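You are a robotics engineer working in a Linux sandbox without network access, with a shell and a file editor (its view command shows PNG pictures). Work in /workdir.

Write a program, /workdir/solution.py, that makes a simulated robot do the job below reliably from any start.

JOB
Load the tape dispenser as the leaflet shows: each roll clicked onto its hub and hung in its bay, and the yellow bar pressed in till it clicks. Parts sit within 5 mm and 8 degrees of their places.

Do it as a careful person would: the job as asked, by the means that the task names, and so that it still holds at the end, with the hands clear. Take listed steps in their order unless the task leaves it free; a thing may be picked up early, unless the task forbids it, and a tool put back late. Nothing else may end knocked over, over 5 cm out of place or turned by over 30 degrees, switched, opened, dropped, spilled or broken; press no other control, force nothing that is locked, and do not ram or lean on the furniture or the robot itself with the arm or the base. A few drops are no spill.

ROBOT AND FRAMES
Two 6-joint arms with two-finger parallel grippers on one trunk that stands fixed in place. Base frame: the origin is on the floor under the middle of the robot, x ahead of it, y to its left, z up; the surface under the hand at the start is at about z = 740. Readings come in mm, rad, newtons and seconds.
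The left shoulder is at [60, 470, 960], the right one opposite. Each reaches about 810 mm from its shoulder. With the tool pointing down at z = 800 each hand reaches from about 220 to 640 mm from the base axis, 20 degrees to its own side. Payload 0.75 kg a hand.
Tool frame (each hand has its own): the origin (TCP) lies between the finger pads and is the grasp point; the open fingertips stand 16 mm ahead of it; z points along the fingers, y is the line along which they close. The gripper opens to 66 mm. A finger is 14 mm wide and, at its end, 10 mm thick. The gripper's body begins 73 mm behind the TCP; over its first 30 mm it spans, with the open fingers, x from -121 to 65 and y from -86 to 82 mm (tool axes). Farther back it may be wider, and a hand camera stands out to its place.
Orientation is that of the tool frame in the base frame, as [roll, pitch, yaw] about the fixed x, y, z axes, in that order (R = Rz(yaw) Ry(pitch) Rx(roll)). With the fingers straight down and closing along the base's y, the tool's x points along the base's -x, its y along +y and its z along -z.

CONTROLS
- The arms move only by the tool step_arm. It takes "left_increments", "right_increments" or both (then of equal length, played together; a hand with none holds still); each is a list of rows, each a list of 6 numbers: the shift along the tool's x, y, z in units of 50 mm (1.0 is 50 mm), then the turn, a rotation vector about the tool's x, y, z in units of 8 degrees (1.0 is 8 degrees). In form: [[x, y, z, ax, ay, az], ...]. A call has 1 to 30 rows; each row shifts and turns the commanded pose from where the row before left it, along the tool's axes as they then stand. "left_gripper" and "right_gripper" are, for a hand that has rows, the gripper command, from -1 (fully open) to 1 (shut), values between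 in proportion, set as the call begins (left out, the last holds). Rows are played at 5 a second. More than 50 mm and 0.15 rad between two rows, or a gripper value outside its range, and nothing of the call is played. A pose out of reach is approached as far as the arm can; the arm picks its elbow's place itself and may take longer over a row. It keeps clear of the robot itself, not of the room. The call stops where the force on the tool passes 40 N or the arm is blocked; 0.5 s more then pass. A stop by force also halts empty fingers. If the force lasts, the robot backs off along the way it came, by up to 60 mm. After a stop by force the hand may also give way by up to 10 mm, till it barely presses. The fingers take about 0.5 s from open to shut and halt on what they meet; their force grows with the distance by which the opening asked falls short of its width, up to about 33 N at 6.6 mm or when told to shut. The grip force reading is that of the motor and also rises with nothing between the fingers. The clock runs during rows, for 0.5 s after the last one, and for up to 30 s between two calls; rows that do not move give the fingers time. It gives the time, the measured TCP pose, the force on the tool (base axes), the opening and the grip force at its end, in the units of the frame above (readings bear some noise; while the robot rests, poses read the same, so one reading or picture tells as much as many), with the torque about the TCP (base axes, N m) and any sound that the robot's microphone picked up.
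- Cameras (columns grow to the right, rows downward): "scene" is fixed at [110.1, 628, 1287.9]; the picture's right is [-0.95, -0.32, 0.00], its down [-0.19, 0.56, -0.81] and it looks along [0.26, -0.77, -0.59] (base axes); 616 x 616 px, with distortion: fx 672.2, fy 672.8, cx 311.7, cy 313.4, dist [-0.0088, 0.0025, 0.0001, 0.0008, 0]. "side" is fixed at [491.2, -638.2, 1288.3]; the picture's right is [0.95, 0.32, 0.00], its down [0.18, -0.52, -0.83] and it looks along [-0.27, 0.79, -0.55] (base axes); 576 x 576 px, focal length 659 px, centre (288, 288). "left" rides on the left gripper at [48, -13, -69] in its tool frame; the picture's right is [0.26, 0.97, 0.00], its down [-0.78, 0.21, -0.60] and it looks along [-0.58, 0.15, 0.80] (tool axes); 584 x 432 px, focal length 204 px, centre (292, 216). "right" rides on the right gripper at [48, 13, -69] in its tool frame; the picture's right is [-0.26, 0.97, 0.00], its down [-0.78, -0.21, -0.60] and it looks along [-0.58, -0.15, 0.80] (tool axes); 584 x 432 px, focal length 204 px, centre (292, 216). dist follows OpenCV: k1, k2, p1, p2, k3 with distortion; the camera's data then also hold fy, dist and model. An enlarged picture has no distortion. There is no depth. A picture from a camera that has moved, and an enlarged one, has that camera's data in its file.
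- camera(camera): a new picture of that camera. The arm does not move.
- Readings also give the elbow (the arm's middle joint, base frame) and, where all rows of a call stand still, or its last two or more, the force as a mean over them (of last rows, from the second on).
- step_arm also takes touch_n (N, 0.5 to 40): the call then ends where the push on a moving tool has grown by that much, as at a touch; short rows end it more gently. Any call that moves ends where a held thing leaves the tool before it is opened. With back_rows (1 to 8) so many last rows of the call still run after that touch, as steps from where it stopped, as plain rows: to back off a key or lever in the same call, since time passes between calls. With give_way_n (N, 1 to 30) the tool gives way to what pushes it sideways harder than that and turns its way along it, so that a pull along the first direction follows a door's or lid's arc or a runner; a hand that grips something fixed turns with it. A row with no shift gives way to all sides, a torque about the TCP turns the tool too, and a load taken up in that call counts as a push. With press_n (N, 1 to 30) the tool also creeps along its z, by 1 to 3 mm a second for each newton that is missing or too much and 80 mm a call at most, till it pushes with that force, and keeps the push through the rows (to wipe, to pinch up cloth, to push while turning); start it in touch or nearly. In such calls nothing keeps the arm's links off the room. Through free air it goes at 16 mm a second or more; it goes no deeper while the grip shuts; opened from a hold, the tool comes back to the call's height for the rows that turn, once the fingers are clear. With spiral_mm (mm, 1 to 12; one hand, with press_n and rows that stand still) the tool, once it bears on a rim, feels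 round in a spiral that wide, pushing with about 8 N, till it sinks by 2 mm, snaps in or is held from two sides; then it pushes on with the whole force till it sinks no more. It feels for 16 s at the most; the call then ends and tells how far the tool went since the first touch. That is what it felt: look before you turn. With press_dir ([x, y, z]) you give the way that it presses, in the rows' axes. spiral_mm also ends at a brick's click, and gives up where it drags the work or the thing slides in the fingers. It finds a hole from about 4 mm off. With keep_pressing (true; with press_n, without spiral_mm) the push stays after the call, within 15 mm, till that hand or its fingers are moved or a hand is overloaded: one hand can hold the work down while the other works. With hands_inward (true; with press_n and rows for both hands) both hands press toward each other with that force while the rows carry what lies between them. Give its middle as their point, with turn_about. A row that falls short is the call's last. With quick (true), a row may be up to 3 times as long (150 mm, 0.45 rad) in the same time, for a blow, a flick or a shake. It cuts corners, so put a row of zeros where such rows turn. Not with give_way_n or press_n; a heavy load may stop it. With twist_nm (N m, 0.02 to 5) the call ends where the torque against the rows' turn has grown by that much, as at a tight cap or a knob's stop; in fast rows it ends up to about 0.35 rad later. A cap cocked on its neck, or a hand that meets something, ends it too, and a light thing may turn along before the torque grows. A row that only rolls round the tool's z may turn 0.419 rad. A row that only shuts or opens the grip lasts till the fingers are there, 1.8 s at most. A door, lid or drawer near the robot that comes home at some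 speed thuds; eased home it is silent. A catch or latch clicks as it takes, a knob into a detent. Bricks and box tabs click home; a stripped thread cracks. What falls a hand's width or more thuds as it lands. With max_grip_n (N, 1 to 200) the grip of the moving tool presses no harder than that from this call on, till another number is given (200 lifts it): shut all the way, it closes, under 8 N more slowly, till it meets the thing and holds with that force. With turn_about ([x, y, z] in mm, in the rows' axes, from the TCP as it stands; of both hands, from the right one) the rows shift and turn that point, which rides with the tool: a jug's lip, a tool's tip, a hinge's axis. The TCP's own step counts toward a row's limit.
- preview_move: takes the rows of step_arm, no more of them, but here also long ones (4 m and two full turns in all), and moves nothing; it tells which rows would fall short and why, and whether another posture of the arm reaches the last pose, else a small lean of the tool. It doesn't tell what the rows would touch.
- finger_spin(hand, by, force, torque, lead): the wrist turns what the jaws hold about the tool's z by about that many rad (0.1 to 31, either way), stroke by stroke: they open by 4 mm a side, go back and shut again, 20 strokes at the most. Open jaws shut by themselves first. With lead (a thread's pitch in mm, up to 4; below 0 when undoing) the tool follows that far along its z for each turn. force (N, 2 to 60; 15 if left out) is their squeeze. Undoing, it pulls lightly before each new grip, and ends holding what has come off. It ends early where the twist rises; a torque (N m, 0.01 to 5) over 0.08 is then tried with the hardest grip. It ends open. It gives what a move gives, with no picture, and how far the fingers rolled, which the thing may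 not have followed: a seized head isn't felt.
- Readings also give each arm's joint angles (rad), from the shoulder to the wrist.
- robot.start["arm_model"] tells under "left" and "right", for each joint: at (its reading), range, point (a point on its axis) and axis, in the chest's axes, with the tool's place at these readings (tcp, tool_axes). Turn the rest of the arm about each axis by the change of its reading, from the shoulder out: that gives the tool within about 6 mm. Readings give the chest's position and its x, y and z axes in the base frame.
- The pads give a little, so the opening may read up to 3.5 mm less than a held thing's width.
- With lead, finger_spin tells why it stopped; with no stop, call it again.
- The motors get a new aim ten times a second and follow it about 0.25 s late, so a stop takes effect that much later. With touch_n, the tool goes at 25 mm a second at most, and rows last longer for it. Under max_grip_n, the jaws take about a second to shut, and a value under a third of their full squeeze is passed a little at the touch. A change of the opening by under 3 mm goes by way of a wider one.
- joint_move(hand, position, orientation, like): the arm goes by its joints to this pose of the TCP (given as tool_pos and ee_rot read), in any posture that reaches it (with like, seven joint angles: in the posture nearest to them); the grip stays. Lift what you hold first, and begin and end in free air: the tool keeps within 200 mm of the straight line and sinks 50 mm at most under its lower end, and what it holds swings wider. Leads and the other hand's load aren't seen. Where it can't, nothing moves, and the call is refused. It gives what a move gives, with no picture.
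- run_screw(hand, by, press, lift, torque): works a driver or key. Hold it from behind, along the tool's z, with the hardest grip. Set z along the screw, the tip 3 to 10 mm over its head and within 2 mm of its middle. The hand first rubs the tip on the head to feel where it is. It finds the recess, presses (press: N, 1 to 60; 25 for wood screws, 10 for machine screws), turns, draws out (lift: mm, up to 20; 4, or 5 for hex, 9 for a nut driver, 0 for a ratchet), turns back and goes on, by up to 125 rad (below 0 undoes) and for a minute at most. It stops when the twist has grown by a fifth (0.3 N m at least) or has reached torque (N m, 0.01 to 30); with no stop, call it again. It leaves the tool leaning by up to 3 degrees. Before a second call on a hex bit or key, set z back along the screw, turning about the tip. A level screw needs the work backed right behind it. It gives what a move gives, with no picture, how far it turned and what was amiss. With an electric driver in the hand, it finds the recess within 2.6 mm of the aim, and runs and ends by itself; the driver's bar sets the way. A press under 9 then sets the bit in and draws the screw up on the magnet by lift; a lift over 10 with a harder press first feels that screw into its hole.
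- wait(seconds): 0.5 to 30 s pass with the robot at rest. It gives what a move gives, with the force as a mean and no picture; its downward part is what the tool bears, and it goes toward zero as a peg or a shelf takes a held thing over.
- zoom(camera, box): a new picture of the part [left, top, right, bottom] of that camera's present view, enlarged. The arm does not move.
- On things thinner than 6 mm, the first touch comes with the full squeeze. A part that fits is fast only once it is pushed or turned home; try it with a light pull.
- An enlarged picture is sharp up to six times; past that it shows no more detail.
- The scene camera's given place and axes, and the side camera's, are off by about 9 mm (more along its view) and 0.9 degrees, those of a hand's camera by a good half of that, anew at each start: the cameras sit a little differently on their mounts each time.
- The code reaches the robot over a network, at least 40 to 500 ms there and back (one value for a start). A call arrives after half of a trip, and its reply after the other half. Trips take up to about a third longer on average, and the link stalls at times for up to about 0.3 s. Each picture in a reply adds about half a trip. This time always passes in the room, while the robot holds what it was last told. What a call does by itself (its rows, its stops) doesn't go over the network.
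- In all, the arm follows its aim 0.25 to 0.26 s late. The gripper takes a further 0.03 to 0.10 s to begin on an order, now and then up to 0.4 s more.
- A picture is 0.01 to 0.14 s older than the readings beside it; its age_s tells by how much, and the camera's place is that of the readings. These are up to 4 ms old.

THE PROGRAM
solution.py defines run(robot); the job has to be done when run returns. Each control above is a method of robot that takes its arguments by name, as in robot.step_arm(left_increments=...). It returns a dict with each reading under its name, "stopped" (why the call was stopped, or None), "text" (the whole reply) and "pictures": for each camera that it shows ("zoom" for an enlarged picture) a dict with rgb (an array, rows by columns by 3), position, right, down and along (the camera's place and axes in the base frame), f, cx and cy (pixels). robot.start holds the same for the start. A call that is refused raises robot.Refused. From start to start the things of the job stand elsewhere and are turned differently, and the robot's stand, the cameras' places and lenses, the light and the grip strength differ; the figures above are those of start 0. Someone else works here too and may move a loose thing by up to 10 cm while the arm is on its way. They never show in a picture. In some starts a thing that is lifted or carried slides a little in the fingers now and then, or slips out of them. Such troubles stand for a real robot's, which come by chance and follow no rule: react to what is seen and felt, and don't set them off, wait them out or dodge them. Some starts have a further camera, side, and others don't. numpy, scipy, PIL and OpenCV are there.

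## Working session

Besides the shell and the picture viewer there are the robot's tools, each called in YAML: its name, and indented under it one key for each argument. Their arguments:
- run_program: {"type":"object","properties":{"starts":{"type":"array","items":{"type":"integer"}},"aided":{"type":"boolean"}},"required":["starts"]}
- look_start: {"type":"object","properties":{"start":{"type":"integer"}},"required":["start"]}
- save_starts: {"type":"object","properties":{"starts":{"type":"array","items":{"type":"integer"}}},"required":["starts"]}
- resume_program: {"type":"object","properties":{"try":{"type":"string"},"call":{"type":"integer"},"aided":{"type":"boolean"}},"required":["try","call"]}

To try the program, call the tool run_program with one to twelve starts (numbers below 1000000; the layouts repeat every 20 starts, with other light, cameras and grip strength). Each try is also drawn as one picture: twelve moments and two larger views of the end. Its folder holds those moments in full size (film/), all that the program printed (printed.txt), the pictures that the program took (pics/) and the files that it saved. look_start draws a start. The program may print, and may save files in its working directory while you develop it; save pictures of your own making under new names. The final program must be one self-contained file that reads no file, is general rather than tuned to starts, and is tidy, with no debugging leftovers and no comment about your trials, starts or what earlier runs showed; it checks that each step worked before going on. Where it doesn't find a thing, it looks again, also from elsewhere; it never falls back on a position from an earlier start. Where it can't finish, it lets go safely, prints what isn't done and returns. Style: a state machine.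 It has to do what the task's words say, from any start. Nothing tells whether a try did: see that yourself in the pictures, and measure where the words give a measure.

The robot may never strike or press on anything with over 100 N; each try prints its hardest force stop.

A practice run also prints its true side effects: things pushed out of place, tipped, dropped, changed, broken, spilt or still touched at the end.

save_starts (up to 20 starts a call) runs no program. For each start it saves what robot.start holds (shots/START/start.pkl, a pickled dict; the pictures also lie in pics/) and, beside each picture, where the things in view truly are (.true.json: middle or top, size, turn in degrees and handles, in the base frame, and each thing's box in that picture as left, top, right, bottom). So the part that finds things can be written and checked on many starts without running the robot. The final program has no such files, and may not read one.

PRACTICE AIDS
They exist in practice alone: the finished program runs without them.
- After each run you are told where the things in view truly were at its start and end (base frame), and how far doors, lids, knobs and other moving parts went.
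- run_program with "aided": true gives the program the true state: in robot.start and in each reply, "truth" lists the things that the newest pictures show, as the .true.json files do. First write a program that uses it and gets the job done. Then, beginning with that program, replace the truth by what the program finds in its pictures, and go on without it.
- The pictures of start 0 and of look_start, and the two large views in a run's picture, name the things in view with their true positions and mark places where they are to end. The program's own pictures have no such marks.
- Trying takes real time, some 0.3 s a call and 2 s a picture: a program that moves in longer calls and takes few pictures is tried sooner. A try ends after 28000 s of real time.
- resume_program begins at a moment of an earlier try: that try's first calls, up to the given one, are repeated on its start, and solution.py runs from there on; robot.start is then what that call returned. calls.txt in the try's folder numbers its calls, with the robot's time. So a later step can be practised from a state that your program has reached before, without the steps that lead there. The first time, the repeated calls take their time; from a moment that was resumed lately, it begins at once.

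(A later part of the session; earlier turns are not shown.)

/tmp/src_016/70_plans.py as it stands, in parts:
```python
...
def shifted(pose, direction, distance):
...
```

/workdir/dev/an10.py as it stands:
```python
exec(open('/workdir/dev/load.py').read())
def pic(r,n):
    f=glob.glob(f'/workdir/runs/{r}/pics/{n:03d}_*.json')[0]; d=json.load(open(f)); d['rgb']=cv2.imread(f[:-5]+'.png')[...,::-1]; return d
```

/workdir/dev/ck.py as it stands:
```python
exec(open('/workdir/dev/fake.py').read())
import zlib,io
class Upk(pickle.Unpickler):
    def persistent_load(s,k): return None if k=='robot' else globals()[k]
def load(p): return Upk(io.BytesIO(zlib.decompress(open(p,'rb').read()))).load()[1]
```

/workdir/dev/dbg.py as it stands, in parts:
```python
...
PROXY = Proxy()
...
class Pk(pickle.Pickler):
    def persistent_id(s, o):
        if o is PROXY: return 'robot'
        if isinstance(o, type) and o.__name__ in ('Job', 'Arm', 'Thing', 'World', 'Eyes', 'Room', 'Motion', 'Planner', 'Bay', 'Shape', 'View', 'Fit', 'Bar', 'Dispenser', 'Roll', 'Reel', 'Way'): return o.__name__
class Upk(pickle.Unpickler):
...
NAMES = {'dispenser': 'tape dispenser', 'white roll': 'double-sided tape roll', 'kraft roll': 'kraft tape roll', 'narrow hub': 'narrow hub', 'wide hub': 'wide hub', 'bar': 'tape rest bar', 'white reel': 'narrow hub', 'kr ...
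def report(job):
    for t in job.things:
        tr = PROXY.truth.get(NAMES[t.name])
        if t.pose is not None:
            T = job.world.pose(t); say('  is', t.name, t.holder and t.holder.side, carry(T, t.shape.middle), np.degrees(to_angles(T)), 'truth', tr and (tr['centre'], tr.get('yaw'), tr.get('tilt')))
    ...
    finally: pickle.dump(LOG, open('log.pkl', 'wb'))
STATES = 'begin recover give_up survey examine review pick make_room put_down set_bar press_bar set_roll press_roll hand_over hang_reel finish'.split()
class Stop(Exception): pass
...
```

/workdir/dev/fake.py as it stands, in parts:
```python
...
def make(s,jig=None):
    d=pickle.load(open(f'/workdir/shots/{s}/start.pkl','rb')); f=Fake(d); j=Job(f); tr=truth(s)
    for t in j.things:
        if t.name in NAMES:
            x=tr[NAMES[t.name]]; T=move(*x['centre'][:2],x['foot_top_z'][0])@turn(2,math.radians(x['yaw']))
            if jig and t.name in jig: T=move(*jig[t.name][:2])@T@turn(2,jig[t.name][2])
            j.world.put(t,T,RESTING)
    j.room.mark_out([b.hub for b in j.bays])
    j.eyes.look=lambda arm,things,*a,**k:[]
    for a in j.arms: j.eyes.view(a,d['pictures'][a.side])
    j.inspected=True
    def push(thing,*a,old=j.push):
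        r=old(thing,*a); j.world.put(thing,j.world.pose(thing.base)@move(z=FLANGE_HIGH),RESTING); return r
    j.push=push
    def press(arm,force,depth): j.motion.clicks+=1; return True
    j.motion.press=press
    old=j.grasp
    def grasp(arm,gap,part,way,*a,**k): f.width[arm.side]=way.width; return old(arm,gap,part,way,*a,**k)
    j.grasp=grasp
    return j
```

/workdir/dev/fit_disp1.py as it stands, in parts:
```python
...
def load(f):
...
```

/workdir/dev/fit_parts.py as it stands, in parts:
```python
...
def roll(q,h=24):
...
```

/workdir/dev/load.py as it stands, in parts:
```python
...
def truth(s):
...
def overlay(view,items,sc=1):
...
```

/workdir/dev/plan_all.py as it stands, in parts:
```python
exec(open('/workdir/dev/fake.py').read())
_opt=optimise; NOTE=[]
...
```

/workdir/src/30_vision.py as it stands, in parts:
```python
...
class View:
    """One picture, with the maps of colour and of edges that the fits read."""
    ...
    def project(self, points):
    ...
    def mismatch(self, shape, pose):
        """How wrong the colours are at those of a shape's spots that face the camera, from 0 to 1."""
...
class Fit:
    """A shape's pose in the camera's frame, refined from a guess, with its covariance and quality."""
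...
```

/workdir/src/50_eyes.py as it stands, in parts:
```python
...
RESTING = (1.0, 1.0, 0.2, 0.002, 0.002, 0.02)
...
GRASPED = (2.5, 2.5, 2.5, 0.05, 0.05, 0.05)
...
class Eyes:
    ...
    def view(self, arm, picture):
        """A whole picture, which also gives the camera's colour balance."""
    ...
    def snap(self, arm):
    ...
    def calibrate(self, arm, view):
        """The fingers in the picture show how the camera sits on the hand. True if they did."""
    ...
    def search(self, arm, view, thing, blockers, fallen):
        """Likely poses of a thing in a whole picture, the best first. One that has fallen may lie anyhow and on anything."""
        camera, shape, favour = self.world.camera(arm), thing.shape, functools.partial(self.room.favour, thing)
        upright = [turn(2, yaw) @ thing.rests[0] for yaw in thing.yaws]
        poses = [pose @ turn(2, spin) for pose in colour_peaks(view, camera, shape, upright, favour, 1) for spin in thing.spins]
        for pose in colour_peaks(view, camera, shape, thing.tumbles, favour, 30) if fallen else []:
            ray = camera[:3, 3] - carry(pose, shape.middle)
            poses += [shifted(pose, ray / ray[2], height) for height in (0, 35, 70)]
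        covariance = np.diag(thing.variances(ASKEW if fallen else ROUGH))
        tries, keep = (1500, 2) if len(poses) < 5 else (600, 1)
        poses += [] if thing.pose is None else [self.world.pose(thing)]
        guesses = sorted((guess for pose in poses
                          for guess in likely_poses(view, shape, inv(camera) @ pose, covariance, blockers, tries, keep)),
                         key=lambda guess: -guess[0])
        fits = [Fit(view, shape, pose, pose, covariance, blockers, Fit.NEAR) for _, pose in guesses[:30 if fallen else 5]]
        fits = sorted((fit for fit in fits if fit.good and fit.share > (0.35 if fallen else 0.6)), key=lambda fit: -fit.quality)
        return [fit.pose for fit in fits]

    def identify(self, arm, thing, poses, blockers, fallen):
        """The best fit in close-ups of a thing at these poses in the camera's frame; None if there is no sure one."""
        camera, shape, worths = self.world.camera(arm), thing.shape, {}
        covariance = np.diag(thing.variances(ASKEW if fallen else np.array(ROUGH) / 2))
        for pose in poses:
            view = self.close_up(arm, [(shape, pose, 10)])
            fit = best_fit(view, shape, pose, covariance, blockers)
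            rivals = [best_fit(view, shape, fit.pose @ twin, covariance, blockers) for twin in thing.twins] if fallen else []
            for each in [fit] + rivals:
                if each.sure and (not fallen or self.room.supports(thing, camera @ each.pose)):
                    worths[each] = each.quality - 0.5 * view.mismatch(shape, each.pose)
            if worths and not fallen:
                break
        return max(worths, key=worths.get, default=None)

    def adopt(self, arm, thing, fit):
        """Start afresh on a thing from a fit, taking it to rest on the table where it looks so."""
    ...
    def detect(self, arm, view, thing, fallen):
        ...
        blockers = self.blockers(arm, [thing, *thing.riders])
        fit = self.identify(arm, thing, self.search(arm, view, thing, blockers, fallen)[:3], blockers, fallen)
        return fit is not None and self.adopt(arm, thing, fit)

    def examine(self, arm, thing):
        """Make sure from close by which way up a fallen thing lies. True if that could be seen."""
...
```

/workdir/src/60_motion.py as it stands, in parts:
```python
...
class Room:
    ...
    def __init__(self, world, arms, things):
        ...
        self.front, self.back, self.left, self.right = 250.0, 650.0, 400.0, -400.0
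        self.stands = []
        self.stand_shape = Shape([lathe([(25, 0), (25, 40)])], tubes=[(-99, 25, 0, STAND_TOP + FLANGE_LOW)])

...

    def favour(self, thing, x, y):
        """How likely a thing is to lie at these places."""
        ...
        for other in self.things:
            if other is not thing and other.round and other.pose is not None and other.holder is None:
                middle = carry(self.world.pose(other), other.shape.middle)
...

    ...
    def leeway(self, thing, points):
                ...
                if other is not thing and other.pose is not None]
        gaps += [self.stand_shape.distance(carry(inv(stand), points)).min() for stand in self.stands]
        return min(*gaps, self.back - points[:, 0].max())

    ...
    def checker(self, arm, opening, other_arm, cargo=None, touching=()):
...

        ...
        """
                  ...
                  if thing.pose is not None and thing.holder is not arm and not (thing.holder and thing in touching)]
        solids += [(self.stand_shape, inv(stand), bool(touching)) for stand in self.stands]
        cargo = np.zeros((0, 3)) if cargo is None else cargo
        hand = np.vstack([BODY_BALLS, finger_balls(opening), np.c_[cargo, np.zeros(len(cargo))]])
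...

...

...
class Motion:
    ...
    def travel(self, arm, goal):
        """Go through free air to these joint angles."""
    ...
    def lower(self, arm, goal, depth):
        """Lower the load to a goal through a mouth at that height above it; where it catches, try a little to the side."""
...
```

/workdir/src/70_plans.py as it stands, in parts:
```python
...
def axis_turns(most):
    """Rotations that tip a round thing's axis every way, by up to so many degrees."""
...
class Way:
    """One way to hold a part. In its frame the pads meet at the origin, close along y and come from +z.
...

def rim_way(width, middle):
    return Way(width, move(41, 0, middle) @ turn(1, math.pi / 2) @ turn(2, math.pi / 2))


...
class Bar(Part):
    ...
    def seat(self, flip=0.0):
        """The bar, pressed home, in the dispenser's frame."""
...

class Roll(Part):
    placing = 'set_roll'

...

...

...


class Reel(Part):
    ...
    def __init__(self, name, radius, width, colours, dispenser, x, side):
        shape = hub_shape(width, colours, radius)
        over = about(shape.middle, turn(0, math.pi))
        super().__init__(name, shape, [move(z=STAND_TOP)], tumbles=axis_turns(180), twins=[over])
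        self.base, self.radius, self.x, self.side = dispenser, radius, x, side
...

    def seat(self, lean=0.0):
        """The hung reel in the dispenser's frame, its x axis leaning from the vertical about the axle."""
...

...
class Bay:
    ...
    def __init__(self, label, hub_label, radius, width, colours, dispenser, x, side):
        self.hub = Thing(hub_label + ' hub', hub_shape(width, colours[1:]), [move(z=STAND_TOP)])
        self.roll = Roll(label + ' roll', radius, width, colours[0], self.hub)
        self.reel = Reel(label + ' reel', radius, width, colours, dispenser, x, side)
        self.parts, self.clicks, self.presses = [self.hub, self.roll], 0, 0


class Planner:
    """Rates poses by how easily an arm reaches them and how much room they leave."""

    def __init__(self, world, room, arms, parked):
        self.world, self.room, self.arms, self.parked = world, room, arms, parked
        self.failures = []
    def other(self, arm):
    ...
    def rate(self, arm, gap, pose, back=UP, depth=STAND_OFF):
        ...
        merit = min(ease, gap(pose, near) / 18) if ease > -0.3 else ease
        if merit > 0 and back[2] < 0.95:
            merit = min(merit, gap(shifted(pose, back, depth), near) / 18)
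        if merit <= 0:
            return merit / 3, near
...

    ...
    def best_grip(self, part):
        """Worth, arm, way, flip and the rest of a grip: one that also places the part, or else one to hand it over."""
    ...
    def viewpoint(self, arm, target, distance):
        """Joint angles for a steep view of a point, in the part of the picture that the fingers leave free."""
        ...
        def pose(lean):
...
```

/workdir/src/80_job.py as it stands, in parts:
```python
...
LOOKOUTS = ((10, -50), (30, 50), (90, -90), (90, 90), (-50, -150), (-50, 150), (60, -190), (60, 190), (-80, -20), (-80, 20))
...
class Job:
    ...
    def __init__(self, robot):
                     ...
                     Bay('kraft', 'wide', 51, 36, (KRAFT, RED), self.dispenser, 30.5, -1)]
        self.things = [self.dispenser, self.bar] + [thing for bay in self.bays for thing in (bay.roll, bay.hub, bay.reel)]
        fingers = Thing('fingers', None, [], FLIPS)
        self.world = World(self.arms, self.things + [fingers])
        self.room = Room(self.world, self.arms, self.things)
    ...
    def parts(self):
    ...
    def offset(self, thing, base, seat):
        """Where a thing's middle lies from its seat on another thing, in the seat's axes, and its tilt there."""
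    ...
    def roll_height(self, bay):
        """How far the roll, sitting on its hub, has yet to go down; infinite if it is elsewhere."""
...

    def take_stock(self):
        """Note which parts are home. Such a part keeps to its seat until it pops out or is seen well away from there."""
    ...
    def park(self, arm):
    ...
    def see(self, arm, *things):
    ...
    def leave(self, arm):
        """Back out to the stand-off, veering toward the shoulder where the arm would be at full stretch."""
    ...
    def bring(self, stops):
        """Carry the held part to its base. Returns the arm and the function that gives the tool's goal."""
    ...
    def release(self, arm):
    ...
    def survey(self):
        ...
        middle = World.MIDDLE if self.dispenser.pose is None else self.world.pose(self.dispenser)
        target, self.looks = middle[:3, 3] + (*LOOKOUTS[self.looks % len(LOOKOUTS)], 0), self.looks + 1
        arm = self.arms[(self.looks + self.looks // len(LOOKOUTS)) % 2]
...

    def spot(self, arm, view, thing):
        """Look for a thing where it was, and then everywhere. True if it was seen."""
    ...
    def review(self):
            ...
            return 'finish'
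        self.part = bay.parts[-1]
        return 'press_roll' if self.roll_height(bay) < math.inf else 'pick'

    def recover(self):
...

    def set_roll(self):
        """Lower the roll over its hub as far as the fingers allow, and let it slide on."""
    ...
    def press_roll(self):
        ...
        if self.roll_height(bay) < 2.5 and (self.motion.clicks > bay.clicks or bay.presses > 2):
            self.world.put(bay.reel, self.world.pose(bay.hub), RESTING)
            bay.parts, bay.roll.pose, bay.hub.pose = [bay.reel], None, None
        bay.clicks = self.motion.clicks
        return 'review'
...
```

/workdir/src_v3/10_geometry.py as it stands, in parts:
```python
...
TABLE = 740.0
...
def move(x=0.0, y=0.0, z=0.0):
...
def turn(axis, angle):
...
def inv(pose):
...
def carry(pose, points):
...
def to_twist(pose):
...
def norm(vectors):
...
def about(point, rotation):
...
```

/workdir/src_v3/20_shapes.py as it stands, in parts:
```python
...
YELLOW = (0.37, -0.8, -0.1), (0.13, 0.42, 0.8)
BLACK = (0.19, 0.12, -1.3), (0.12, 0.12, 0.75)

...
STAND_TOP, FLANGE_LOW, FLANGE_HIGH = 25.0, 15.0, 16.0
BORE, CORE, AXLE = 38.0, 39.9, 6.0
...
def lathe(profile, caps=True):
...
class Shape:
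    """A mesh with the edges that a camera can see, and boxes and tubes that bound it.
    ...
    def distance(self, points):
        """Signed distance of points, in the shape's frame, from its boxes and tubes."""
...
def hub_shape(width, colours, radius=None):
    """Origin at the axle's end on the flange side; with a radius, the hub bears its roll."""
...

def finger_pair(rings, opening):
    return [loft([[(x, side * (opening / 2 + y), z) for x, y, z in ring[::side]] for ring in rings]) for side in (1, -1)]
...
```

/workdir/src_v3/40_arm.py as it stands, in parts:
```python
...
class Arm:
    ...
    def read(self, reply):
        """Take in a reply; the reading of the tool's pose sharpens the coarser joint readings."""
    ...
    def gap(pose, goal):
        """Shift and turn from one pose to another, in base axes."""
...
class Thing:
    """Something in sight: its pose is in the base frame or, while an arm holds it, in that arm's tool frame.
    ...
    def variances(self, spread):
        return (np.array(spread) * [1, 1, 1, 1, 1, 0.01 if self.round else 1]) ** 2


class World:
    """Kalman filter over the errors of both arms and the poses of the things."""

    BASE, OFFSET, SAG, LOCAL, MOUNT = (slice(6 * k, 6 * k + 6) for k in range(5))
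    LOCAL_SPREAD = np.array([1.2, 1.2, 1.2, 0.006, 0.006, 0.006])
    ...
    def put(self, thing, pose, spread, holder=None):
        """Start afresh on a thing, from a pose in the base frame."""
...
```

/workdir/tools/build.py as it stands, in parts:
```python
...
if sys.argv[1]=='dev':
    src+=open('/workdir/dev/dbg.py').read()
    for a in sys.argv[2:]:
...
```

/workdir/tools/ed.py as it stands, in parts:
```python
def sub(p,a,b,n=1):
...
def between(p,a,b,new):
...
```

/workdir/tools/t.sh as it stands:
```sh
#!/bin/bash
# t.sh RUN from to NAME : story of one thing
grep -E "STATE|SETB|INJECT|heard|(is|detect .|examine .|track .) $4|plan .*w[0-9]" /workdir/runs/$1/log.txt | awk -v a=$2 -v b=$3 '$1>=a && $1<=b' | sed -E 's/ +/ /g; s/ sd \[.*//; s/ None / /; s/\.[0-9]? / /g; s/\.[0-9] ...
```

View /tmp/a.png

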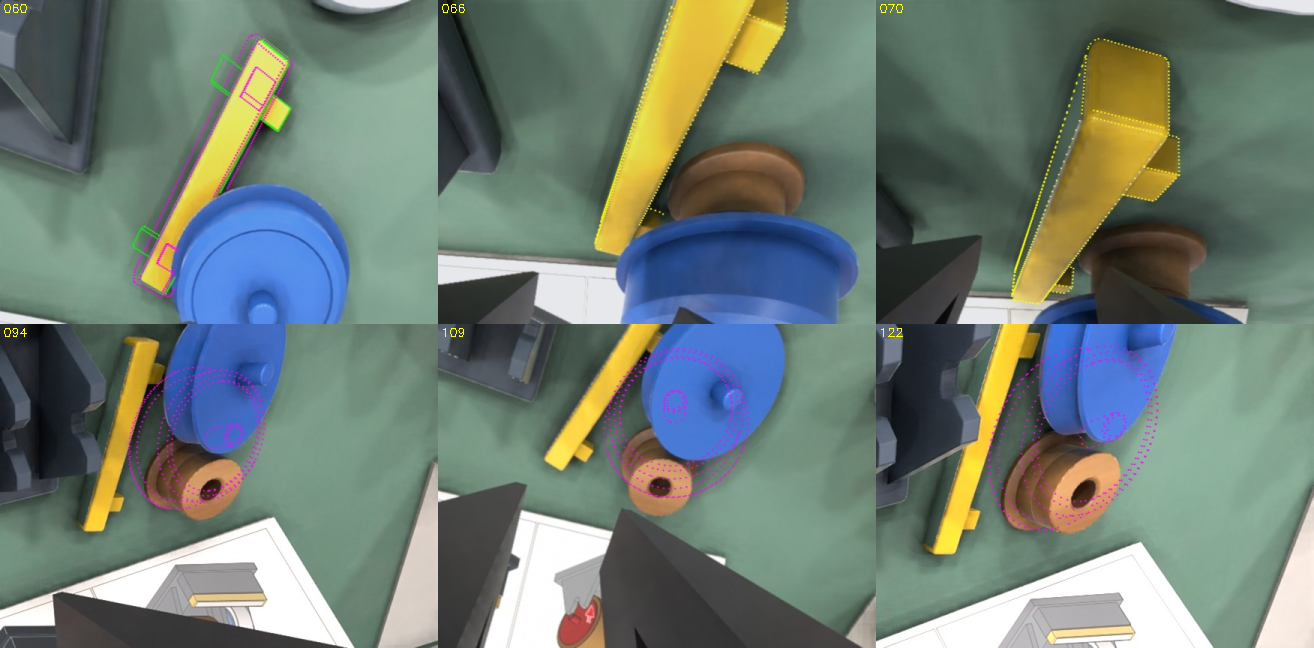

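```bash
cd /workdir; cat > tools/replay.py <<'E'
# replay.py RUN from to NAME camera box : write a solution.py that replays logged calls and watches one thing
import pickle,sys
class U(pickle.Unpickler):
    def find_class(s,m,n):
        try: return super().find_class(m,n)
        except Exception: return object
r,a,b,name,cam,box=sys.argv[1],int(sys.argv[2]),int(sys.argv[3]),sys.argv[4],sys.argv[5],eval(sys.argv[6])
LOG=U(open(f'/workdir/runs/{r}/log.pkl','rb')).load()
import json
calls=json.loads(json.dumps([(c[1],c[2],c[3]) for c in LOG if c[0]=='call' and a<c[1]<=b and c[2] not in('zoom','camera')],default=float))
open('/workdir/solution.py','w').write(f'''CALLS={calls!r}
def run(robot):
    for n,name,kw in CALLS:
        r=getattr(robot,name)(**kw)
        z=robot.zoom(camera={cam!r},box={box!r})
        print(n,r['stopped'],r.get('heard'),[(t['centre'],t['tilt']) for t in z.get('truth',[]) if t['name']=={name!r}])
''')
E
python tools/replay.py 030_start48 66 82 'narrow hub' scene '[60,220,300,460]'; ls runs/030_start48/pics | head -4; sed -n 66,68p runs/030_start48/calls.txt | cut -c1-100; python - <<'E'
import json,numpy as np,glob
for f in glob.glob('/workdir/runs/030_start48/pics/000_s*.json'):
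    if 'true' in f: continue
    d=json.load(open(f)); R=np.array([d['right'],d['down'],d['along']]); p=R@(np.array([490,140,820])-d['position']); print(f,p[:2]/p[2]*d['f']+[d['cx'],d['cy']])
E
```

```text
000_left.json
000_left.png
000_right.json
000_right.png
66 196.0 s zoom
67 198.7 s step_arm
68 200.1 s step_arm
/workdir/runs/030_start48/pics/000_scene.json [374.37856704 251.84592311]
/workdir/runs/030_start48/pics/000_side.json [182.84964172 457.20614664]
```

```bash
cd /workdir; python tools/replay.py 030_start48 66 82 'narrow hub' scene '[250,130,490,370]'
```

```text
(no output)
```

resume_program:
  try: "030_start48"
  call: 66
  aided: true

```text
start 48: the program ran to its end; ended at 216 s after 30 calls; force stops 0; side effects: tape narrow hub is still touched; picture: runs/031_start48/film.png
truly, at the start (base frame, mm): tape dispenser middle [404.0, 3.0, 785.0], turned -97.0 degrees; narrow hub middle [515.0, 150.0, 793.0], turned -90.0 degrees; wide hub middle [515.0, -130.0, 799.0], turned -90.0 degrees; double-sided tape roll middle [362.0, 159.0, 752.0], turned -179.0 degrees; kraft tape roll middle [358.0, -166.0, 758.0], turned 141.0 degrees; tape rest bar middle [531.0, 24.0, 753.0], turned -79.0 degrees; strawberry drink middle [362.0, 279.0, 782.0], turned -20.0 degrees; mango drink middle [432.0, 279.0, 782.0], turned -20.0 degrees; leaflet middle [671.0, 10.0, 873.0], turned -90.0 degrees; mango drink middle [362.0, 347.0, 782.0], turned -90.0 degrees; kraft snack box lid lip middle [345.0, -322.0, 744.0], turned to 12.0 degrees (shut 90.0, open 0.0); kraft snack box left lid corner flap middle [254.0, -322.0, 743.0], turned to -0.0 degrees (shut 90.0, open 0.0); strawberry drink middle [432.0, 347.0, 782.0], turned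 -55.0 degrees; kraft snack box right lid corner flap middle [436.0, -322.0, 743.0], turned to -0.0 degrees (shut 90.0, open 0.0); kraft snack box left lid tongue middle [253.0, -358.0, 744.0], turned to -0.0 degrees (shut 36.0, open 0.0); mango drink middle [502.0, 347.0, 782.0], turned 15.0 degrees
truly, at the end (base frame, mm): tape dispenser middle [404.0, 3.0, 785.0], turned -97.0 degrees; narrow hub middle [478.0, 133.0, 785.0], turned -46.0 degrees; wide hub middle [515.0, -130.0, 799.0], turned -90.0 degrees; double-sided tape roll middle [362.0, 159.0, 752.0], turned -179.0 degrees; kraft tape roll middle [358.0, -166.0, 758.0], turned 141.0 degrees; tape rest bar middle [474.0, 103.0, 749.0], turned -19.0 degrees; mango drink middle [432.0, 279.0, 782.0], turned -20.0 degrees; strawberry drink middle [362.0, 279.0, 782.0], turned -20.0 degrees; strawberry drink middle [432.0, 347.0, 782.0], turned -55.0 degrees; leaflet middle [671.0, 10.0, 873.0], turned -90.0 degrees; mango drink middle [502.0, 347.0, 782.0], turned 15.0 degrees; mango drink middle [362.0, 347.0, 782.0], turned -90.0 degrees; mango drink middle [432.0, 415.0, 782.0], turned -55.0 degrees; strawberry drink middle [502.0, 415.0, 782.0], turned 15.0 degrees; strawberry drink middle [362.0, 415.0, 782.0], turned -90.0 degrees; kraft snack box lid middle [345.0, -395.0, 740.0], turned to -0.0 degrees (shut 90.0, open 0.0)
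truly, parts that move: kraft snack box lid lip turns from 90 (shut) to 0 (open) degrees: 12 at the start, 12 to 12 on the way, 12 at the end; kraft snack box left lid corner flap turns from 90 (shut) to 0 (open) degrees: -0 at the start, -0 to -0 on the way, -0 at the end; kraft snack box right lid corner flap turns from 90 (shut) to 0 (open) degrees: -0 at the start, -0 to -0 on the way, -0 at the end; kraft snack box left lid tongue turns from 36 (shut) to 0 (open) degrees: -0 at the start, -0 to -0 on the way, -0 at the end; kraft snack box lid turns from 90 (shut) to 0 (open) degrees: -0 at the start, -0 to -0 on the way, -0 at the end; kraft snack box left lid skirt turns from 90 (shut) to 0 (open) degrees: 12 at the start, 12 to 12 on the way, 12 at the end; kraft snack box back wall turns from 90 (shut) to 0 (open) degrees: -0 at the start, -0 to -0 on the way, -0 at the end; kraft snack box right lid skirt turns from 90 (shut) to 0 (open) degrees: 12 at the start, 12 to 12 on the way, 12 at the end
67 None None [([514.0, 151.0, 793.0], 0)]
68 None None [([516.0, 151.0, 793.0], 0)]
69 None None [([509.0, 148.0, 797.0], 17)]
71 None None [([498.0, 142.0, 799.0], 46)]
72 None None [([485.0, 135.0, 795.0], 75)]
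73 None None [([485.0, 134.0, 795.0], 75)]
74 None None [([485.0, 133.0, 795.0], 75)]
75 None None [([486.0, 132.0, 795.0], 74)]
76 None None [([488.0, 134.0, 795.0], 85)]
77 None None [([486.0, 141.0, 791.0], 78)]
78 None None [([483.0, 137.0, 788.0], 89)]
79 None None [([476.0, 131.0, 784.0], 100)]
80 None None [([481.0, 135.0, 787.0], 89)]
81 None None [([482.0, 136.0, 787.0], 88)]
82 None None [([478.0, 133.0, 785.0], 94)]
```

```bash
cd /workdir; ls runs/031_start48/pics | grep zoom.png | tr '\n' ' '; python tools/m.py /tmp/a.png 3 0.7 $(ls runs/031_start48/pics/*zoom.png | head -6)
```

```text
087_zoom.png 089_zoom.png 091_zoom.png 094_zoom.png 096_zoom.png 098_zoom.png 100_zoom.png 102_zoom.png 104_zoom.png 106_zoom.png 108_zoom.png 111_zoom.png 113_zoom.png 115_zoom.png 117_zoom.png 119_zoom.png 
```

View /tmp/a.png

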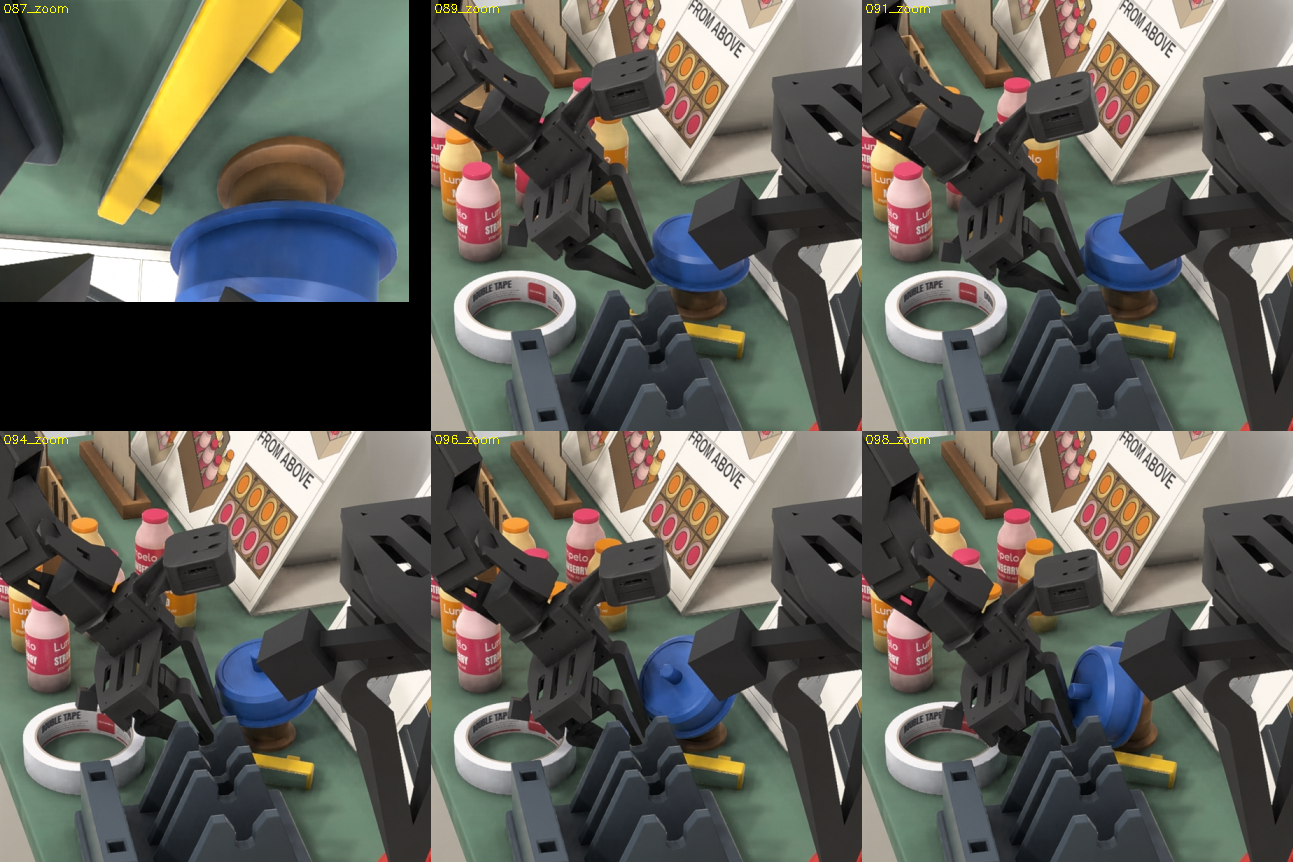

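```bash
cd /workdir
grep -h -A0 "cpu" runs/029_start27/log.txt | awk '{printf "%s ",$3}'; echo; python - <<'E'
exec(open('/workdir/tools/ed.py').read())
sub('src/70_plans.py','''        if merit > 0 and back[2] < 0.95:
            merit = min(merit, gap(shifted(pose, back, depth), near) / 18)
''','''        for distance in (18, 36, depth) if depth else ():
            if merit > 0 and (back[2] < 0.95 or pose[2, 3] + distance < TABLE + 70):
                merit = min(merit, gap(shifted(pose, back, distance), near) / 18)
''')
sub('src/50_eyes.py','''        return (np.array(spread) * [1, 1, 1, 1, 1, 0.01 if self.round else 1]) ** 2
''','''        return (np.array(spread) * [1, 1, 1, 1, 1, 0.01 if self.round else 1]) ** 2
''') if 0 else None
sub('src/40_arm.py','''        return (np.array(spread) * [1, 1, 1, 1, 1, 0.01 if self.round else 1]) ** 2
''','''        return (np.array(spread) * [1, 1, 1, 1, 1, 0.01 if self.round else 1]) ** 2

    def is_edge_on(self, pose):
        """At such a pose in a camera's frame, all circles of a round thing fit any straight edge."""
        middle = carry(pose, self.shape.middle)
        return self.round and abs(middle @ pose[:3, 2]) < 0.15 * norm(middle)
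''')
sub('src/50_eyes.py','''        return [fit.pose for fit in fits]
''','''        return [fit.pose for fit in fits if not thing.is_edge_on(fit.pose)]
''')
sub('src/50_eyes.py','''worths[each] = each.quality - 0.5 * view.mismatch(shape, each.pose)''','''worths[each] = each.quality - 0.5 * view.mismatch(shape, each.pose) - 0.3 * thing.is_edge_on(each.pose)''')
sub('src/50_eyes.py','''        return fit is not None and self.adopt(arm, thing, fit)

    def examine''','''        return fit is not None and not thing.is_edge_on(fit.pose) and self.adopt(arm, thing, fit)

    def examine''')
E
cat > dev/an41.py <<'E'
exec(open('/workdir/dev/ck.py').read())
j=load('/workdir/runs/030_start48/ck/061_pick.pkl')
for k in range(3):
    t=time.process_time(); w,arm,way,flip,how=j.planner.best_grip(j.bar); print(round(w,2),arm.side,way.width,flip,how,time.process_time()-t)
E
python dev/an41.py
```

```text
5  24  17  25  17  11  13  11  9  22  19  10  9  11  9  7  18  10  0  6  0 
0.23 left 16.0 0.0 [0.44 4.   0.12 0.02 0.01] 9.816218203
0.23 left 16.0 0.0 [0.45 4.   0.   0.02 0.01] 10.786773398
0.23 left 16.0 0.0 [0.44 4.   0.16 0.02 0.01] 12.462583164999998
```

```bash
cd /workdir; cat > dev/an42.py <<'E'
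exec(open('/workdir/dev/an10.py').read())
from scipy.optimize import minimize
class U(pickle.Unpickler):
    def find_class(s,m,n):
        try: return super().find_class(m,n)
        except Exception: return object
R='030_start48'
LOG=U(open(f'/workdir/runs/{R}/log.pkl','rb')).load()
fits=[c for c in LOG if c[0]=='fit' and c[3]=='narrow hub' and c[1]>90]
have={int(f.split('/')[-1][:3]) for f in glob.glob(f'/workdir/runs/{R}/pics/*zoom.json')}
print([c[1] for c in fits], sorted(h for h in have if h>60)[:60])
E
python dev/an42.py; sed -n 92,97p runs/030_start48/calls.txt; ls runs/030_start48/pics/*.png | sed 's/.*\///' | sed -n 30,60p | tr '\n' ' '
```

```text
[94, 109, 122, 133, 143, 167, 180, 212, 223, 235, 245, 266, 289] [61, 63, 64, 65, 66, 68, 70, 78, 79, 86, 91, 116, 117, 118, 120, 121, 122, 123, 124, 126, 127, 135, 136, 137, 138, 139, 140, 141, 142, 149, 150, 151, 152, 153, 154, 161, 162, 163, 164, 165, 172, 173, 174, 175, 176, 177, 179, 185, 186, 187, 188, 189, 190, 192, 198, 199, 200, 201, 203, 204]
92 234.3 s camera
93 234.7 s zoom
94 236.9 s zoom
95 242.1 s zoom
96 243.5 s zoom
97 244.9 s zoom
070_zoom.png 077_left.png 078_zoom.png 079_zoom.png 086_zoom.png 091_zoom.png 115_right.png 116_zoom.png 117_zoom.png 118_zoom.png 120_zoom.png 121_zoom.png 122_zoom.png 123_zoom.png 124_zoom.png 126_zoom.png 127_zoom.png 134_left.png 135_zoom.png 136_zoom.png 137_zoom.png 138_zoom.png 139_zoom.png 140_zoom.png 141_zoom.png 142_zoom.png 148_right.png 149_zoom.png 150_zoom.png 151_zoom.png 152_zoom.png 
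```

```bash
cd /workdir; cat > dev/runlog.py <<'E'
exec(open('/workdir/dev/ck.py').read())
class U(pickle.Unpickler):
    def find_class(s,m,n):
        try: return super().find_class(m,n)
        except Exception: return object
def runlog(R):
    LOG=U(open(f'/workdir/runs/{R}/log.pkl','rb')).load()
    files=sorted((f for f in glob.glob(f'/workdir/runs/{R}/pics/*.png') if not f.split('/')[-1].startswith('000')),key=lambda f:int(f.split('/')[-1].split('_')[0]))
    ns=[c[1] for c in LOG if c[0]=='call' and c[2] in('zoom','camera')]
    return LOG,dict(zip(ns,files[len(files)-len(ns):]))
def readpic(f):
    d=json.load(open(f[:-4]+'.json')); d['rgb']=cv2.imread(f)[...,::-1]; return d
E
cat > dev/an42.py <<'E'
exec(open('/workdir/dev/runlog.py').read())
LOG,P=runlog('030_start48')
fits=[c for c in LOG if c[0]=='fit' and c[3]=='narrow hub' and c[1] in(94,109,122,133,143)]
views=[(View(readpic(P[c[1]]),c[-1]),c[4]@move(z=-25)) for c in fits]
WOOD=(0.5,-0.3,0.0),(0.15,0.15,0.7)
def shape(foot,fh,r,hole,top):
    return Shape([lathe([(foot,0),(foot,fh),(r,fh),(r,top),(hole,top),(hole,top-12)])],[WOOD])
def score(p,show=False):
    s=shape(*p); out=[]; ims=[]
    for v,Z in views:
        cov=np.diag([3,3,1,.005,.005,1e-3])**2
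        f=Fit(v,s,Z,Z,cov,[],Fit.WIDE); f=Fit(v,s,f.pose,Z,cov,[],Fit.FINE); out.append(f.edge)
        if show:
            im=overlay(v,[(s,f.pose,[])],2); c=(v.project(carry(f.pose,[0,0,20]))*2).astype(int); ims.append(im[max(c[1]-150,0):c[1]+150,c[0]-150:c[0]+150]); print(to_twist(inv(Z)@f.pose),f.edge,f.colour)
            for pt in [(13,0,40),(0,13,40),(-13,0,40)]:
                x,y=v.project(carry(f.pose,pt)).astype(int); print('  ',v.colour[y,x])
    if show: cv2.imwrite('/tmp/a.png',np.hstack([cv2.resize(i,(300,300)) for i in ims[:4]]))
    return np.mean(out)
p=np.array([25,5,20,7.,40]); best=score(p)
for st in (2,1,.5):
    for rep in range(2):
        for i in range(4):
            for d in (-st,st):
                q=p.copy(); q[i]+=d; s=score(q)
                if s>best: best,p=s,q
print(p,best); score(p,True)
E
python dev/an42.py
```

```text
[26.  5. 20.  7. 40.] 0.6993681
[ 0.86  1.12 -2.89  0.   -0.   -0.  ] 0.71678627 0.5868897507016962
   [ 0.54 -0.29  0.24]
   [ 0.49 -0.26  0.43]
   [ 0.5  -0.27  0.42]
[ 0.95  1.24 -1.97  0.   -0.    0.  ] 0.61475194 0.5556802768695032
   [ 0.5  -0.27  0.29]
   [ 0.46 -0.24  0.47]
   [ 0.47 -0.25  0.48]
[ 1.01  1.37 -1.75  0.01 -0.   -0.  ] 0.7802672 0.6930980631624265
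   [ 0.54 -0.27  0.38]
   [ 0.49 -0.26  0.56]
   [ 0.5  -0.27  0.56]
[ 0.84  1.14 -2.27  0.   -0.   -0.  ] 0.64104205 0.5550094402895964
   [ 0.49 -0.25  0.28]
   [ 0.46 -0.24  0.44]
   [ 0.47 -0.25  0.46]
[ 0.89  1.2  -2.96  0.01  0.    0.  ] 0.74399316 0.6535147502030312
   [ 0.54 -0.28  0.32]
   [ 0.49 -0.25  0.51]
   [ 0.49 -0.25  0.52]
```

View /tmp/a.png

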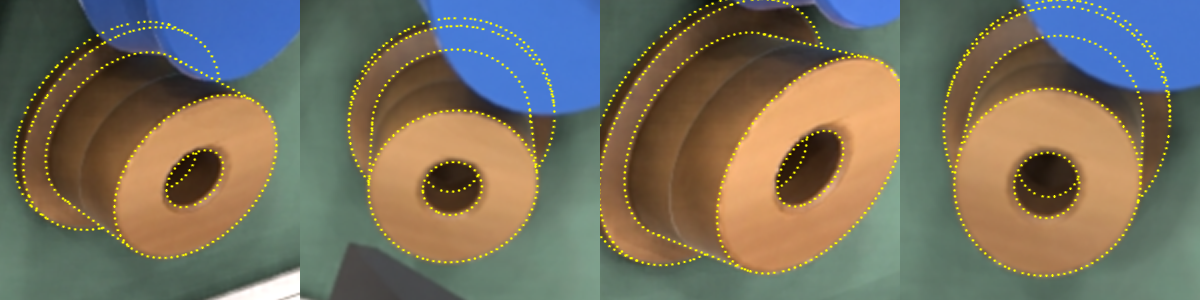

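```bash
cd /workdir; python - <<'E'
exec(open('/workdir/tools/ed.py').read())
S,A,Y,M,P,J=['src/%s.py'%n for n in('20_shapes','40_arm','50_eyes','60_motion','70_plans','80_job')]
sub(S,'''BLACK = (0.19''','''WOOD = (0.52, -0.26, 0.1), (0.12, 0.12, 0.75)
BLACK = (0.19''')
sub(S,'''def finger_pair(''','''def stand_shape():
    top = STAND_TOP + FLANGE_LOW
    return Shape([lathe([(26, 0), (26, 5), (20, 5), (20, top), (7, top), (7, STAND_TOP)])], [WOOD], tubes=[(-99, 23, 0, top)])


def finger_pair(''')
between(M,'''        self.stands = []
''','''    def favour(''','''
    def mark_out(self, stands):
        """The hubs' stands mark the work place: table edge in front, leaflet behind, other things to both sides."""
        x, y, _ = np.array([self.world.pose(stand)[:3, 3] for stand in stands]).T
        self.front, self.back, self.left, self.right = x.max() - 205, x.max() + 59, y.max() + 105, y.min() - 170

''')
sub(M,'''if other is not thing and other.round and other.pose is not None and other.holder is None:''','''if other is not thing and other.round and other.tumbles and other.pose is not None and other.holder is None:''')
sub(M,'''        gaps += [self.stand_shape.distance(carry(inv(stand), points)).min() for stand in self.stands]
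''','')
sub(M,'''        solids += [(self.stand_shape, inv(stand), bool(touching)) for stand in self.stands]
''','')
sub(P,'''def rim_way(width, middle):
    return Way(width, move(41, 0, middle) @ turn(1, math.pi / 2) @ turn(2, math.pi / 2))
''','''def rim_way(width, middle, radius=41.0):
    return Way(width, move(radius, 0, middle) @ turn(1, math.pi / 2) @ turn(2, math.pi / 2))


def turned_over(shape):
    return about(shape.middle, turn(0, math.pi))


def axle_ways(shape):
    """Holds on the axle of a hub, at the drum's end and at the flange's."""
    end = move(z=2 * shape.middle[2] - 9)
    return [Way(2 * AXLE, end), Way(2 * AXLE, turned_over(shape) @ end)]
''')
sub(P,'''class Roll(Part):''','''class Hub(Part):
    """It stays on its stand until it bears its roll, and is carried only if it has fallen off."""

    placing = 'set_hub'

    def __init__(self, name, width, colours, stand):
        shape = hub_shape(width, colours)
        super().__init__(name, shape, [move(z=STAND_TOP)], tumbles=axis_turns(180), twins=[turned_over(shape)])
        self.base, self.ways = stand, [*axle_ways(shape), rim_way(width + 2, shape.middle[2], 32)]

    def goal(self, hold, there):
        return move(z=STAND_TOP + 1) @ turn(2, there) @ hold


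class Roll(Part):''')
between(P,'''        over = about(shape.middle, turn(0, math.pi))
''','''    def seat(self, lean''','''        super().__init__(name, shape, [move(z=STAND_TOP)], tumbles=axis_turns(180), twins=[turned_over(shape)])
        self.base, self.radius, self.x, self.side = dispenser, radius, x, side
        self.ways = [rim_way(width + 1, shape.middle[2] - 0.5), *axle_ways(shape)]

''')
between(P,'''        self.hub = Thing(hub_label''','''        self.roll = ''','''        self.stand = Thing('stand of the %s hub' % hub_label, stand_shape(), [move()])
        self.hub = Hub(hub_label + ' hub', width, colours[1:], self.stand)
''')
sub(P,'''        self.parts, self.clicks, self.presses = [self.hub, self.roll], 0, 0
''','''        self.parts, self.clicks, self.presses = [self.hub, self.roll], 0, 0

    def regroup(self):
        """Go over from hub and roll to the reel, or back."""
        for part in self.parts:
            part.pose = None
        self.parts = [self.reel] if self.hub in self.parts else [self.hub, self.roll]
''')
sub(J,'''        self.things = [self.dispenser, self.bar] + [thing for bay in self.bays for thing in (bay.roll, bay.hub, bay.reel)]
''','''        self.things = [self.dispenser, self.bar]
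        self.things += [thing for bay in self.bays for thing in (bay.stand, bay.hub, bay.roll, bay.reel)]
''')
sub(J,'''    def take_stock(self):''','''    def is_on_stand(self, bay):
        shift, tilt = self.offset(bay.parts[0], bay.stand, move(z=STAND_TOP))
        return norm(shift[:2]) < 25 and abs(shift[2]) < 7 and tilt < 0.12

    def find_stands(self):
        """A stand is under its hub as first seen, and for as long as the hub is upright at that height."""
        for bay in self.bays:
            if bay.hub.pose is not None and (bay.stand.pose is None or self.is_on_stand(bay)):
                self.world.put(bay.stand, move(*self.world.pose(bay.hub)[:2, 3], TABLE), 3 * np.array(RESTING))
        if all(bay.stand.pose is not None for bay in self.bays):
            self.room.mark_out([bay.stand for bay in self.bays])

    def join(self, bay):
        self.world.put(bay.reel, self.world.pose(bay.hub), RESTING if self.is_on_stand(bay) else GRASPED)
        bay.regroup()

    def take_stock(self):''')
between(J,'''        target, self.looks = middle''','''    def spot(''','''        count, self.looks = self.looks + self.fumbles, self.looks + 1
        arm = self.arms[(1 + count + count // len(LOOKOUTS)) % 2]
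        arm = arm if arm.load is None else self.planner.other(arm)
        self.park(self.planner.other(arm))
        self.motion.travel(arm, self.planner.viewpoint(arm, middle[:3, 3] + (*LOOKOUTS[count % len(LOOKOUTS)], 0), 420))
        view = self.eyes.snap(arm)
        arm.calibrated = arm.calibrated or self.eyes.calibrate(arm, view)
        for thing in self.parts():
            if thing.holder is None and self.spot(arm, view, thing):
                self.unseen, arm.placed = [other for other in self.unseen if other is not thing], True
                self.find_stands()
        if self.unseen or not all(each.placed for each in self.arms):
            return 'rethink' if self.looks % 5 == 0 else 'survey'
        self.looks = 0
        return 'examine' if self.doubtful else 'review'

    def rethink(self):
        """A lost reel may have come apart: look by turns for the reel and for its hub and roll."""
        bay = self.bay
        if bay and self.part is bay.reel and set(bay.parts) & set(self.unseen):
            old = bay.parts
            bay.regroup()
            self.unseen, self.doubtful = ([thing for thing in things if thing not in old] + bay.parts
                                          for things in (self.unseen, self.doubtful))
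        return 'survey'

''')
sub(J,'''        self.part = bay.parts[-1]
        return 'press_roll' if self.roll_height(bay) < math.inf else 'pick'
''','''        if self.is_on_stand(bay):
            self.part = bay.parts[-1]
            return 'press_roll' if self.roll_height(bay) < math.inf else 'pick'
        if self.roll_height(bay) < 2.5:
            self.join(bay)
        self.part = bay.parts[0]
        return 'pick'
''')
sub(J,'''            self.world.put(bay.reel, self.world.pose(bay.hub), RESTING)
            bay.parts, bay.roll.pose, bay.hub.pose = [bay.reel], None, None
''','''            self.join(bay)
''')
sub(J,'''    def set_roll(self):''','''    def set_hub(self):
        """Put a fallen hub back, with its axle in the hole of its stand."""
        arm, goal = self.bring((38,))
        self.motion.lower(arm, goal(), FLANGE_LOW - 1)
        self.release(arm)
        self.leave(arm)
        self.see(arm, self.part)
        return 'review'

    def set_roll(self):''')
sub('dev/dbg.py',"'Reel', 'Way')","'Reel', 'Way', 'Hub')")
sub('dev/dbg.py',"hang_reel finish'","hang_reel finish set_hub rethink'")
sub('dev/dbg.py',"tr = PROXY.truth.get(NAMES[t.name])\n        if t.pose is not None:","tr = PROXY.truth.get(NAMES.get(t.name))\n        if t.pose is not None and t.name in NAMES:")
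sub('dev/fake.py',"j.room.mark_out([b.hub for b in j.bays])","j.find_stands()")
E
grep -n "LOOKOUTS =" src/80_job.py; grep -n "fumbles" src/*.py | cut -c1-150; cat dev/plan_all.py; N=40 tools/t.sh 030_start41 190 330 'white reel'
```

```text
3:LOOKOUTS = ((10, -50), (30, 50), (90, -90), (90, 90), (-50, -150), (-50, 150), (60, -190), (60, 190), (-80, -20), (-80, 20))
src/80_job.py:26:        self.state, self.steps, self.setbacks, self.fumbles = 'begin', 0, 0, 0
src/80_job.py:182:        arm.load, arm.way, arm.hold, self.fumbles = part, way, arm.opening, 0
src/80_job.py:260:        count, self.looks = self.looks + self.fumbles, self.looks + 1
src/80_job.py:317:            if self.fumbles >= MOST_FUMBLES:
src/80_job.py:354:        self.fumbles += 1
exec(open('/workdir/dev/fake.py').read())
_opt=optimise; NOTE=[]
def lab(x): return x.side[0] if hasattr(x,'side') else 'w%d'%x.width if hasattr(x,'width') else '' if hasattr(x,'shape') and x.shape else str(round(x))
def optimise(*a,**k):
    r=_opt(*a,**k); c=r[1]; c=c if isinstance(c,tuple) else (c,)
    if len(a[2])>2: NOTE.append('%.2f %s %s'%(r[0],''.join(map(lab,c)),np.round(r[2],2).tolist()))
    return r
V='-v' in sys.argv
def play(s,j,upto=None):
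    t=time.time(); j.state='review'; line=[]
    try:
        while j.state and len(line)<20:
            NOTE.clear(); st=j.state; j.take_stock(); j.state=getattr(j,st)()
            if j.state=='recover': j.state='review'; j.fumbles=0
            if st!='review':
                if V: print('  ',st,NOTE,round(time.time()-t))
                line.append(st[:6]+''.join(' '+' '.join(n.split()[:2]) for n in NOTE))
            if st==upto: break
        r='ok'
    except Setback as e: r='FAIL %s %s %s'%(st,e,NOTE[-1:])
    print(s,r,'|'.join(line),round(time.time()-t),j.robot.n,flush=True)
if __name__=='__main__' and 'plan_all' in sys.argv[0]:
    for s in map(int,[a for a in sys.argv[1:] if a[0]!='-']): play(s,make(s))
190 is white reel [559 302 793 ] [-0 0 0 ] truth ([564, 300, 793], -89, 0)
190:pick 190 plan 0.50 lw12 0 [-0, -0.32, 0, 0, 0]
194 track l white reel True e0.77 c0.58 sh0.94 [ 0 -0 0 -0 -0 0]
198 track l white reel True e0.77 c0.61 sh0.80 [-0 -0 0 0 -0 0]
205 ! INJECT drop white reel [557 302 835]
207 SETBACK pick the white reel slipped from the left hand
207 is white reel left [558 302 865] [-0 0 0] truth ([607, 245, 779], -152, 144)
207:recover 210:survey 219 detect r white reel False 
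222:survey 231 detect l white reel True [600 249 778 ] [-162 31 -145]
234 is white reel [600 249 779] [-162 31 -145] truth ([607, 245, 779], -152, 144)
234:examine 238 examine l white reel True [602 247 779] [-162 31 -145]
238 is white reel [602 247 779] [-162 31 -145] truth ([607, 245, 779], -152, 144)
238:pick 238 plan -0.69 lw25 3 [-2.02, -0, 1.99, 0, 0, 0]
238 plan 0.41 lw12 3 [-0.26, 0.67, 0, 0, 0]
242 track l white reel True e0.80 c0.60 sh0.78 [-0 0 0 -0 0 -0]
246 track l white reel True e0.77 c0.53 sh0.75 [ 0 0 0 -0 0 -0]
251 ! step_arm ['heard: pop']
256 is white reel left [591 246 864] [-159 32 -143] truth ([599, 244, 865], -150, 138)
257 track l white reel True e0.49 c0.65 sh0.56 [-4 -0 15 2 -4 -0 ]
257:hand_over 261 track l white reel False e0.49 c0.72 sh0.56 [-3 0 15 -0 1 -0 ]
261 SETBACK hand_over the white reel is not where it was
261 is white reel left [430 -28 892] [161 32 58 ] truth ([435, -30, 892], 53, 144)
261:recover 262 is white reel left [430 -28 891] [161 32 58] truth ([434, -30, 890], 53, 144)
262:survey 271 is white reel left [ 333 401 1052] [-168 13 -137] truth ([338, 402, 1050], -144, 165)
272 track l white reel False e0.49 c0.65 sh0.56 [-3 0 15 -0 1 -0 ]
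272 SETBACK review the white reel is not where it was
272:recover 273 is white reel left [ 332 402 1051] [-168 13 -137] truth ([337, 402, 1050], -144, 165)
273:survey 281 track l white reel False e0.49 c0.64 sh0.56 [-3 0 15 -1 1 -0 ]
281 SETBACK review the white reel is not where it was
281:recover 282 is white reel left [ 332 402 1052 ] [-168 13 -137] truth ([337, 402, 1050], -144, 165)
282:survey 289 is white reel left [ 331 402 1052] [-168 13 -137] truth ([337, 402, 1050], -144, 165)
289:put_down 301 is white reel [432 328 772] [-179 0 -163] truth ([435, 328, 768], -169, 180)
301:recover 307:survey 314 track r white reel True e0.56 c0.63 sh0.71 [-0 6 8 -0 -0 0 ]
317 is white reel [430 330 768] [ 179 0 -163] truth ([435, 328, 768], -169, 180)
317:examine 323 examine l white reel False 
329 examine r white reel False 
329 SETBACK examine it is not clear how the white reel lies
329:recover 
```

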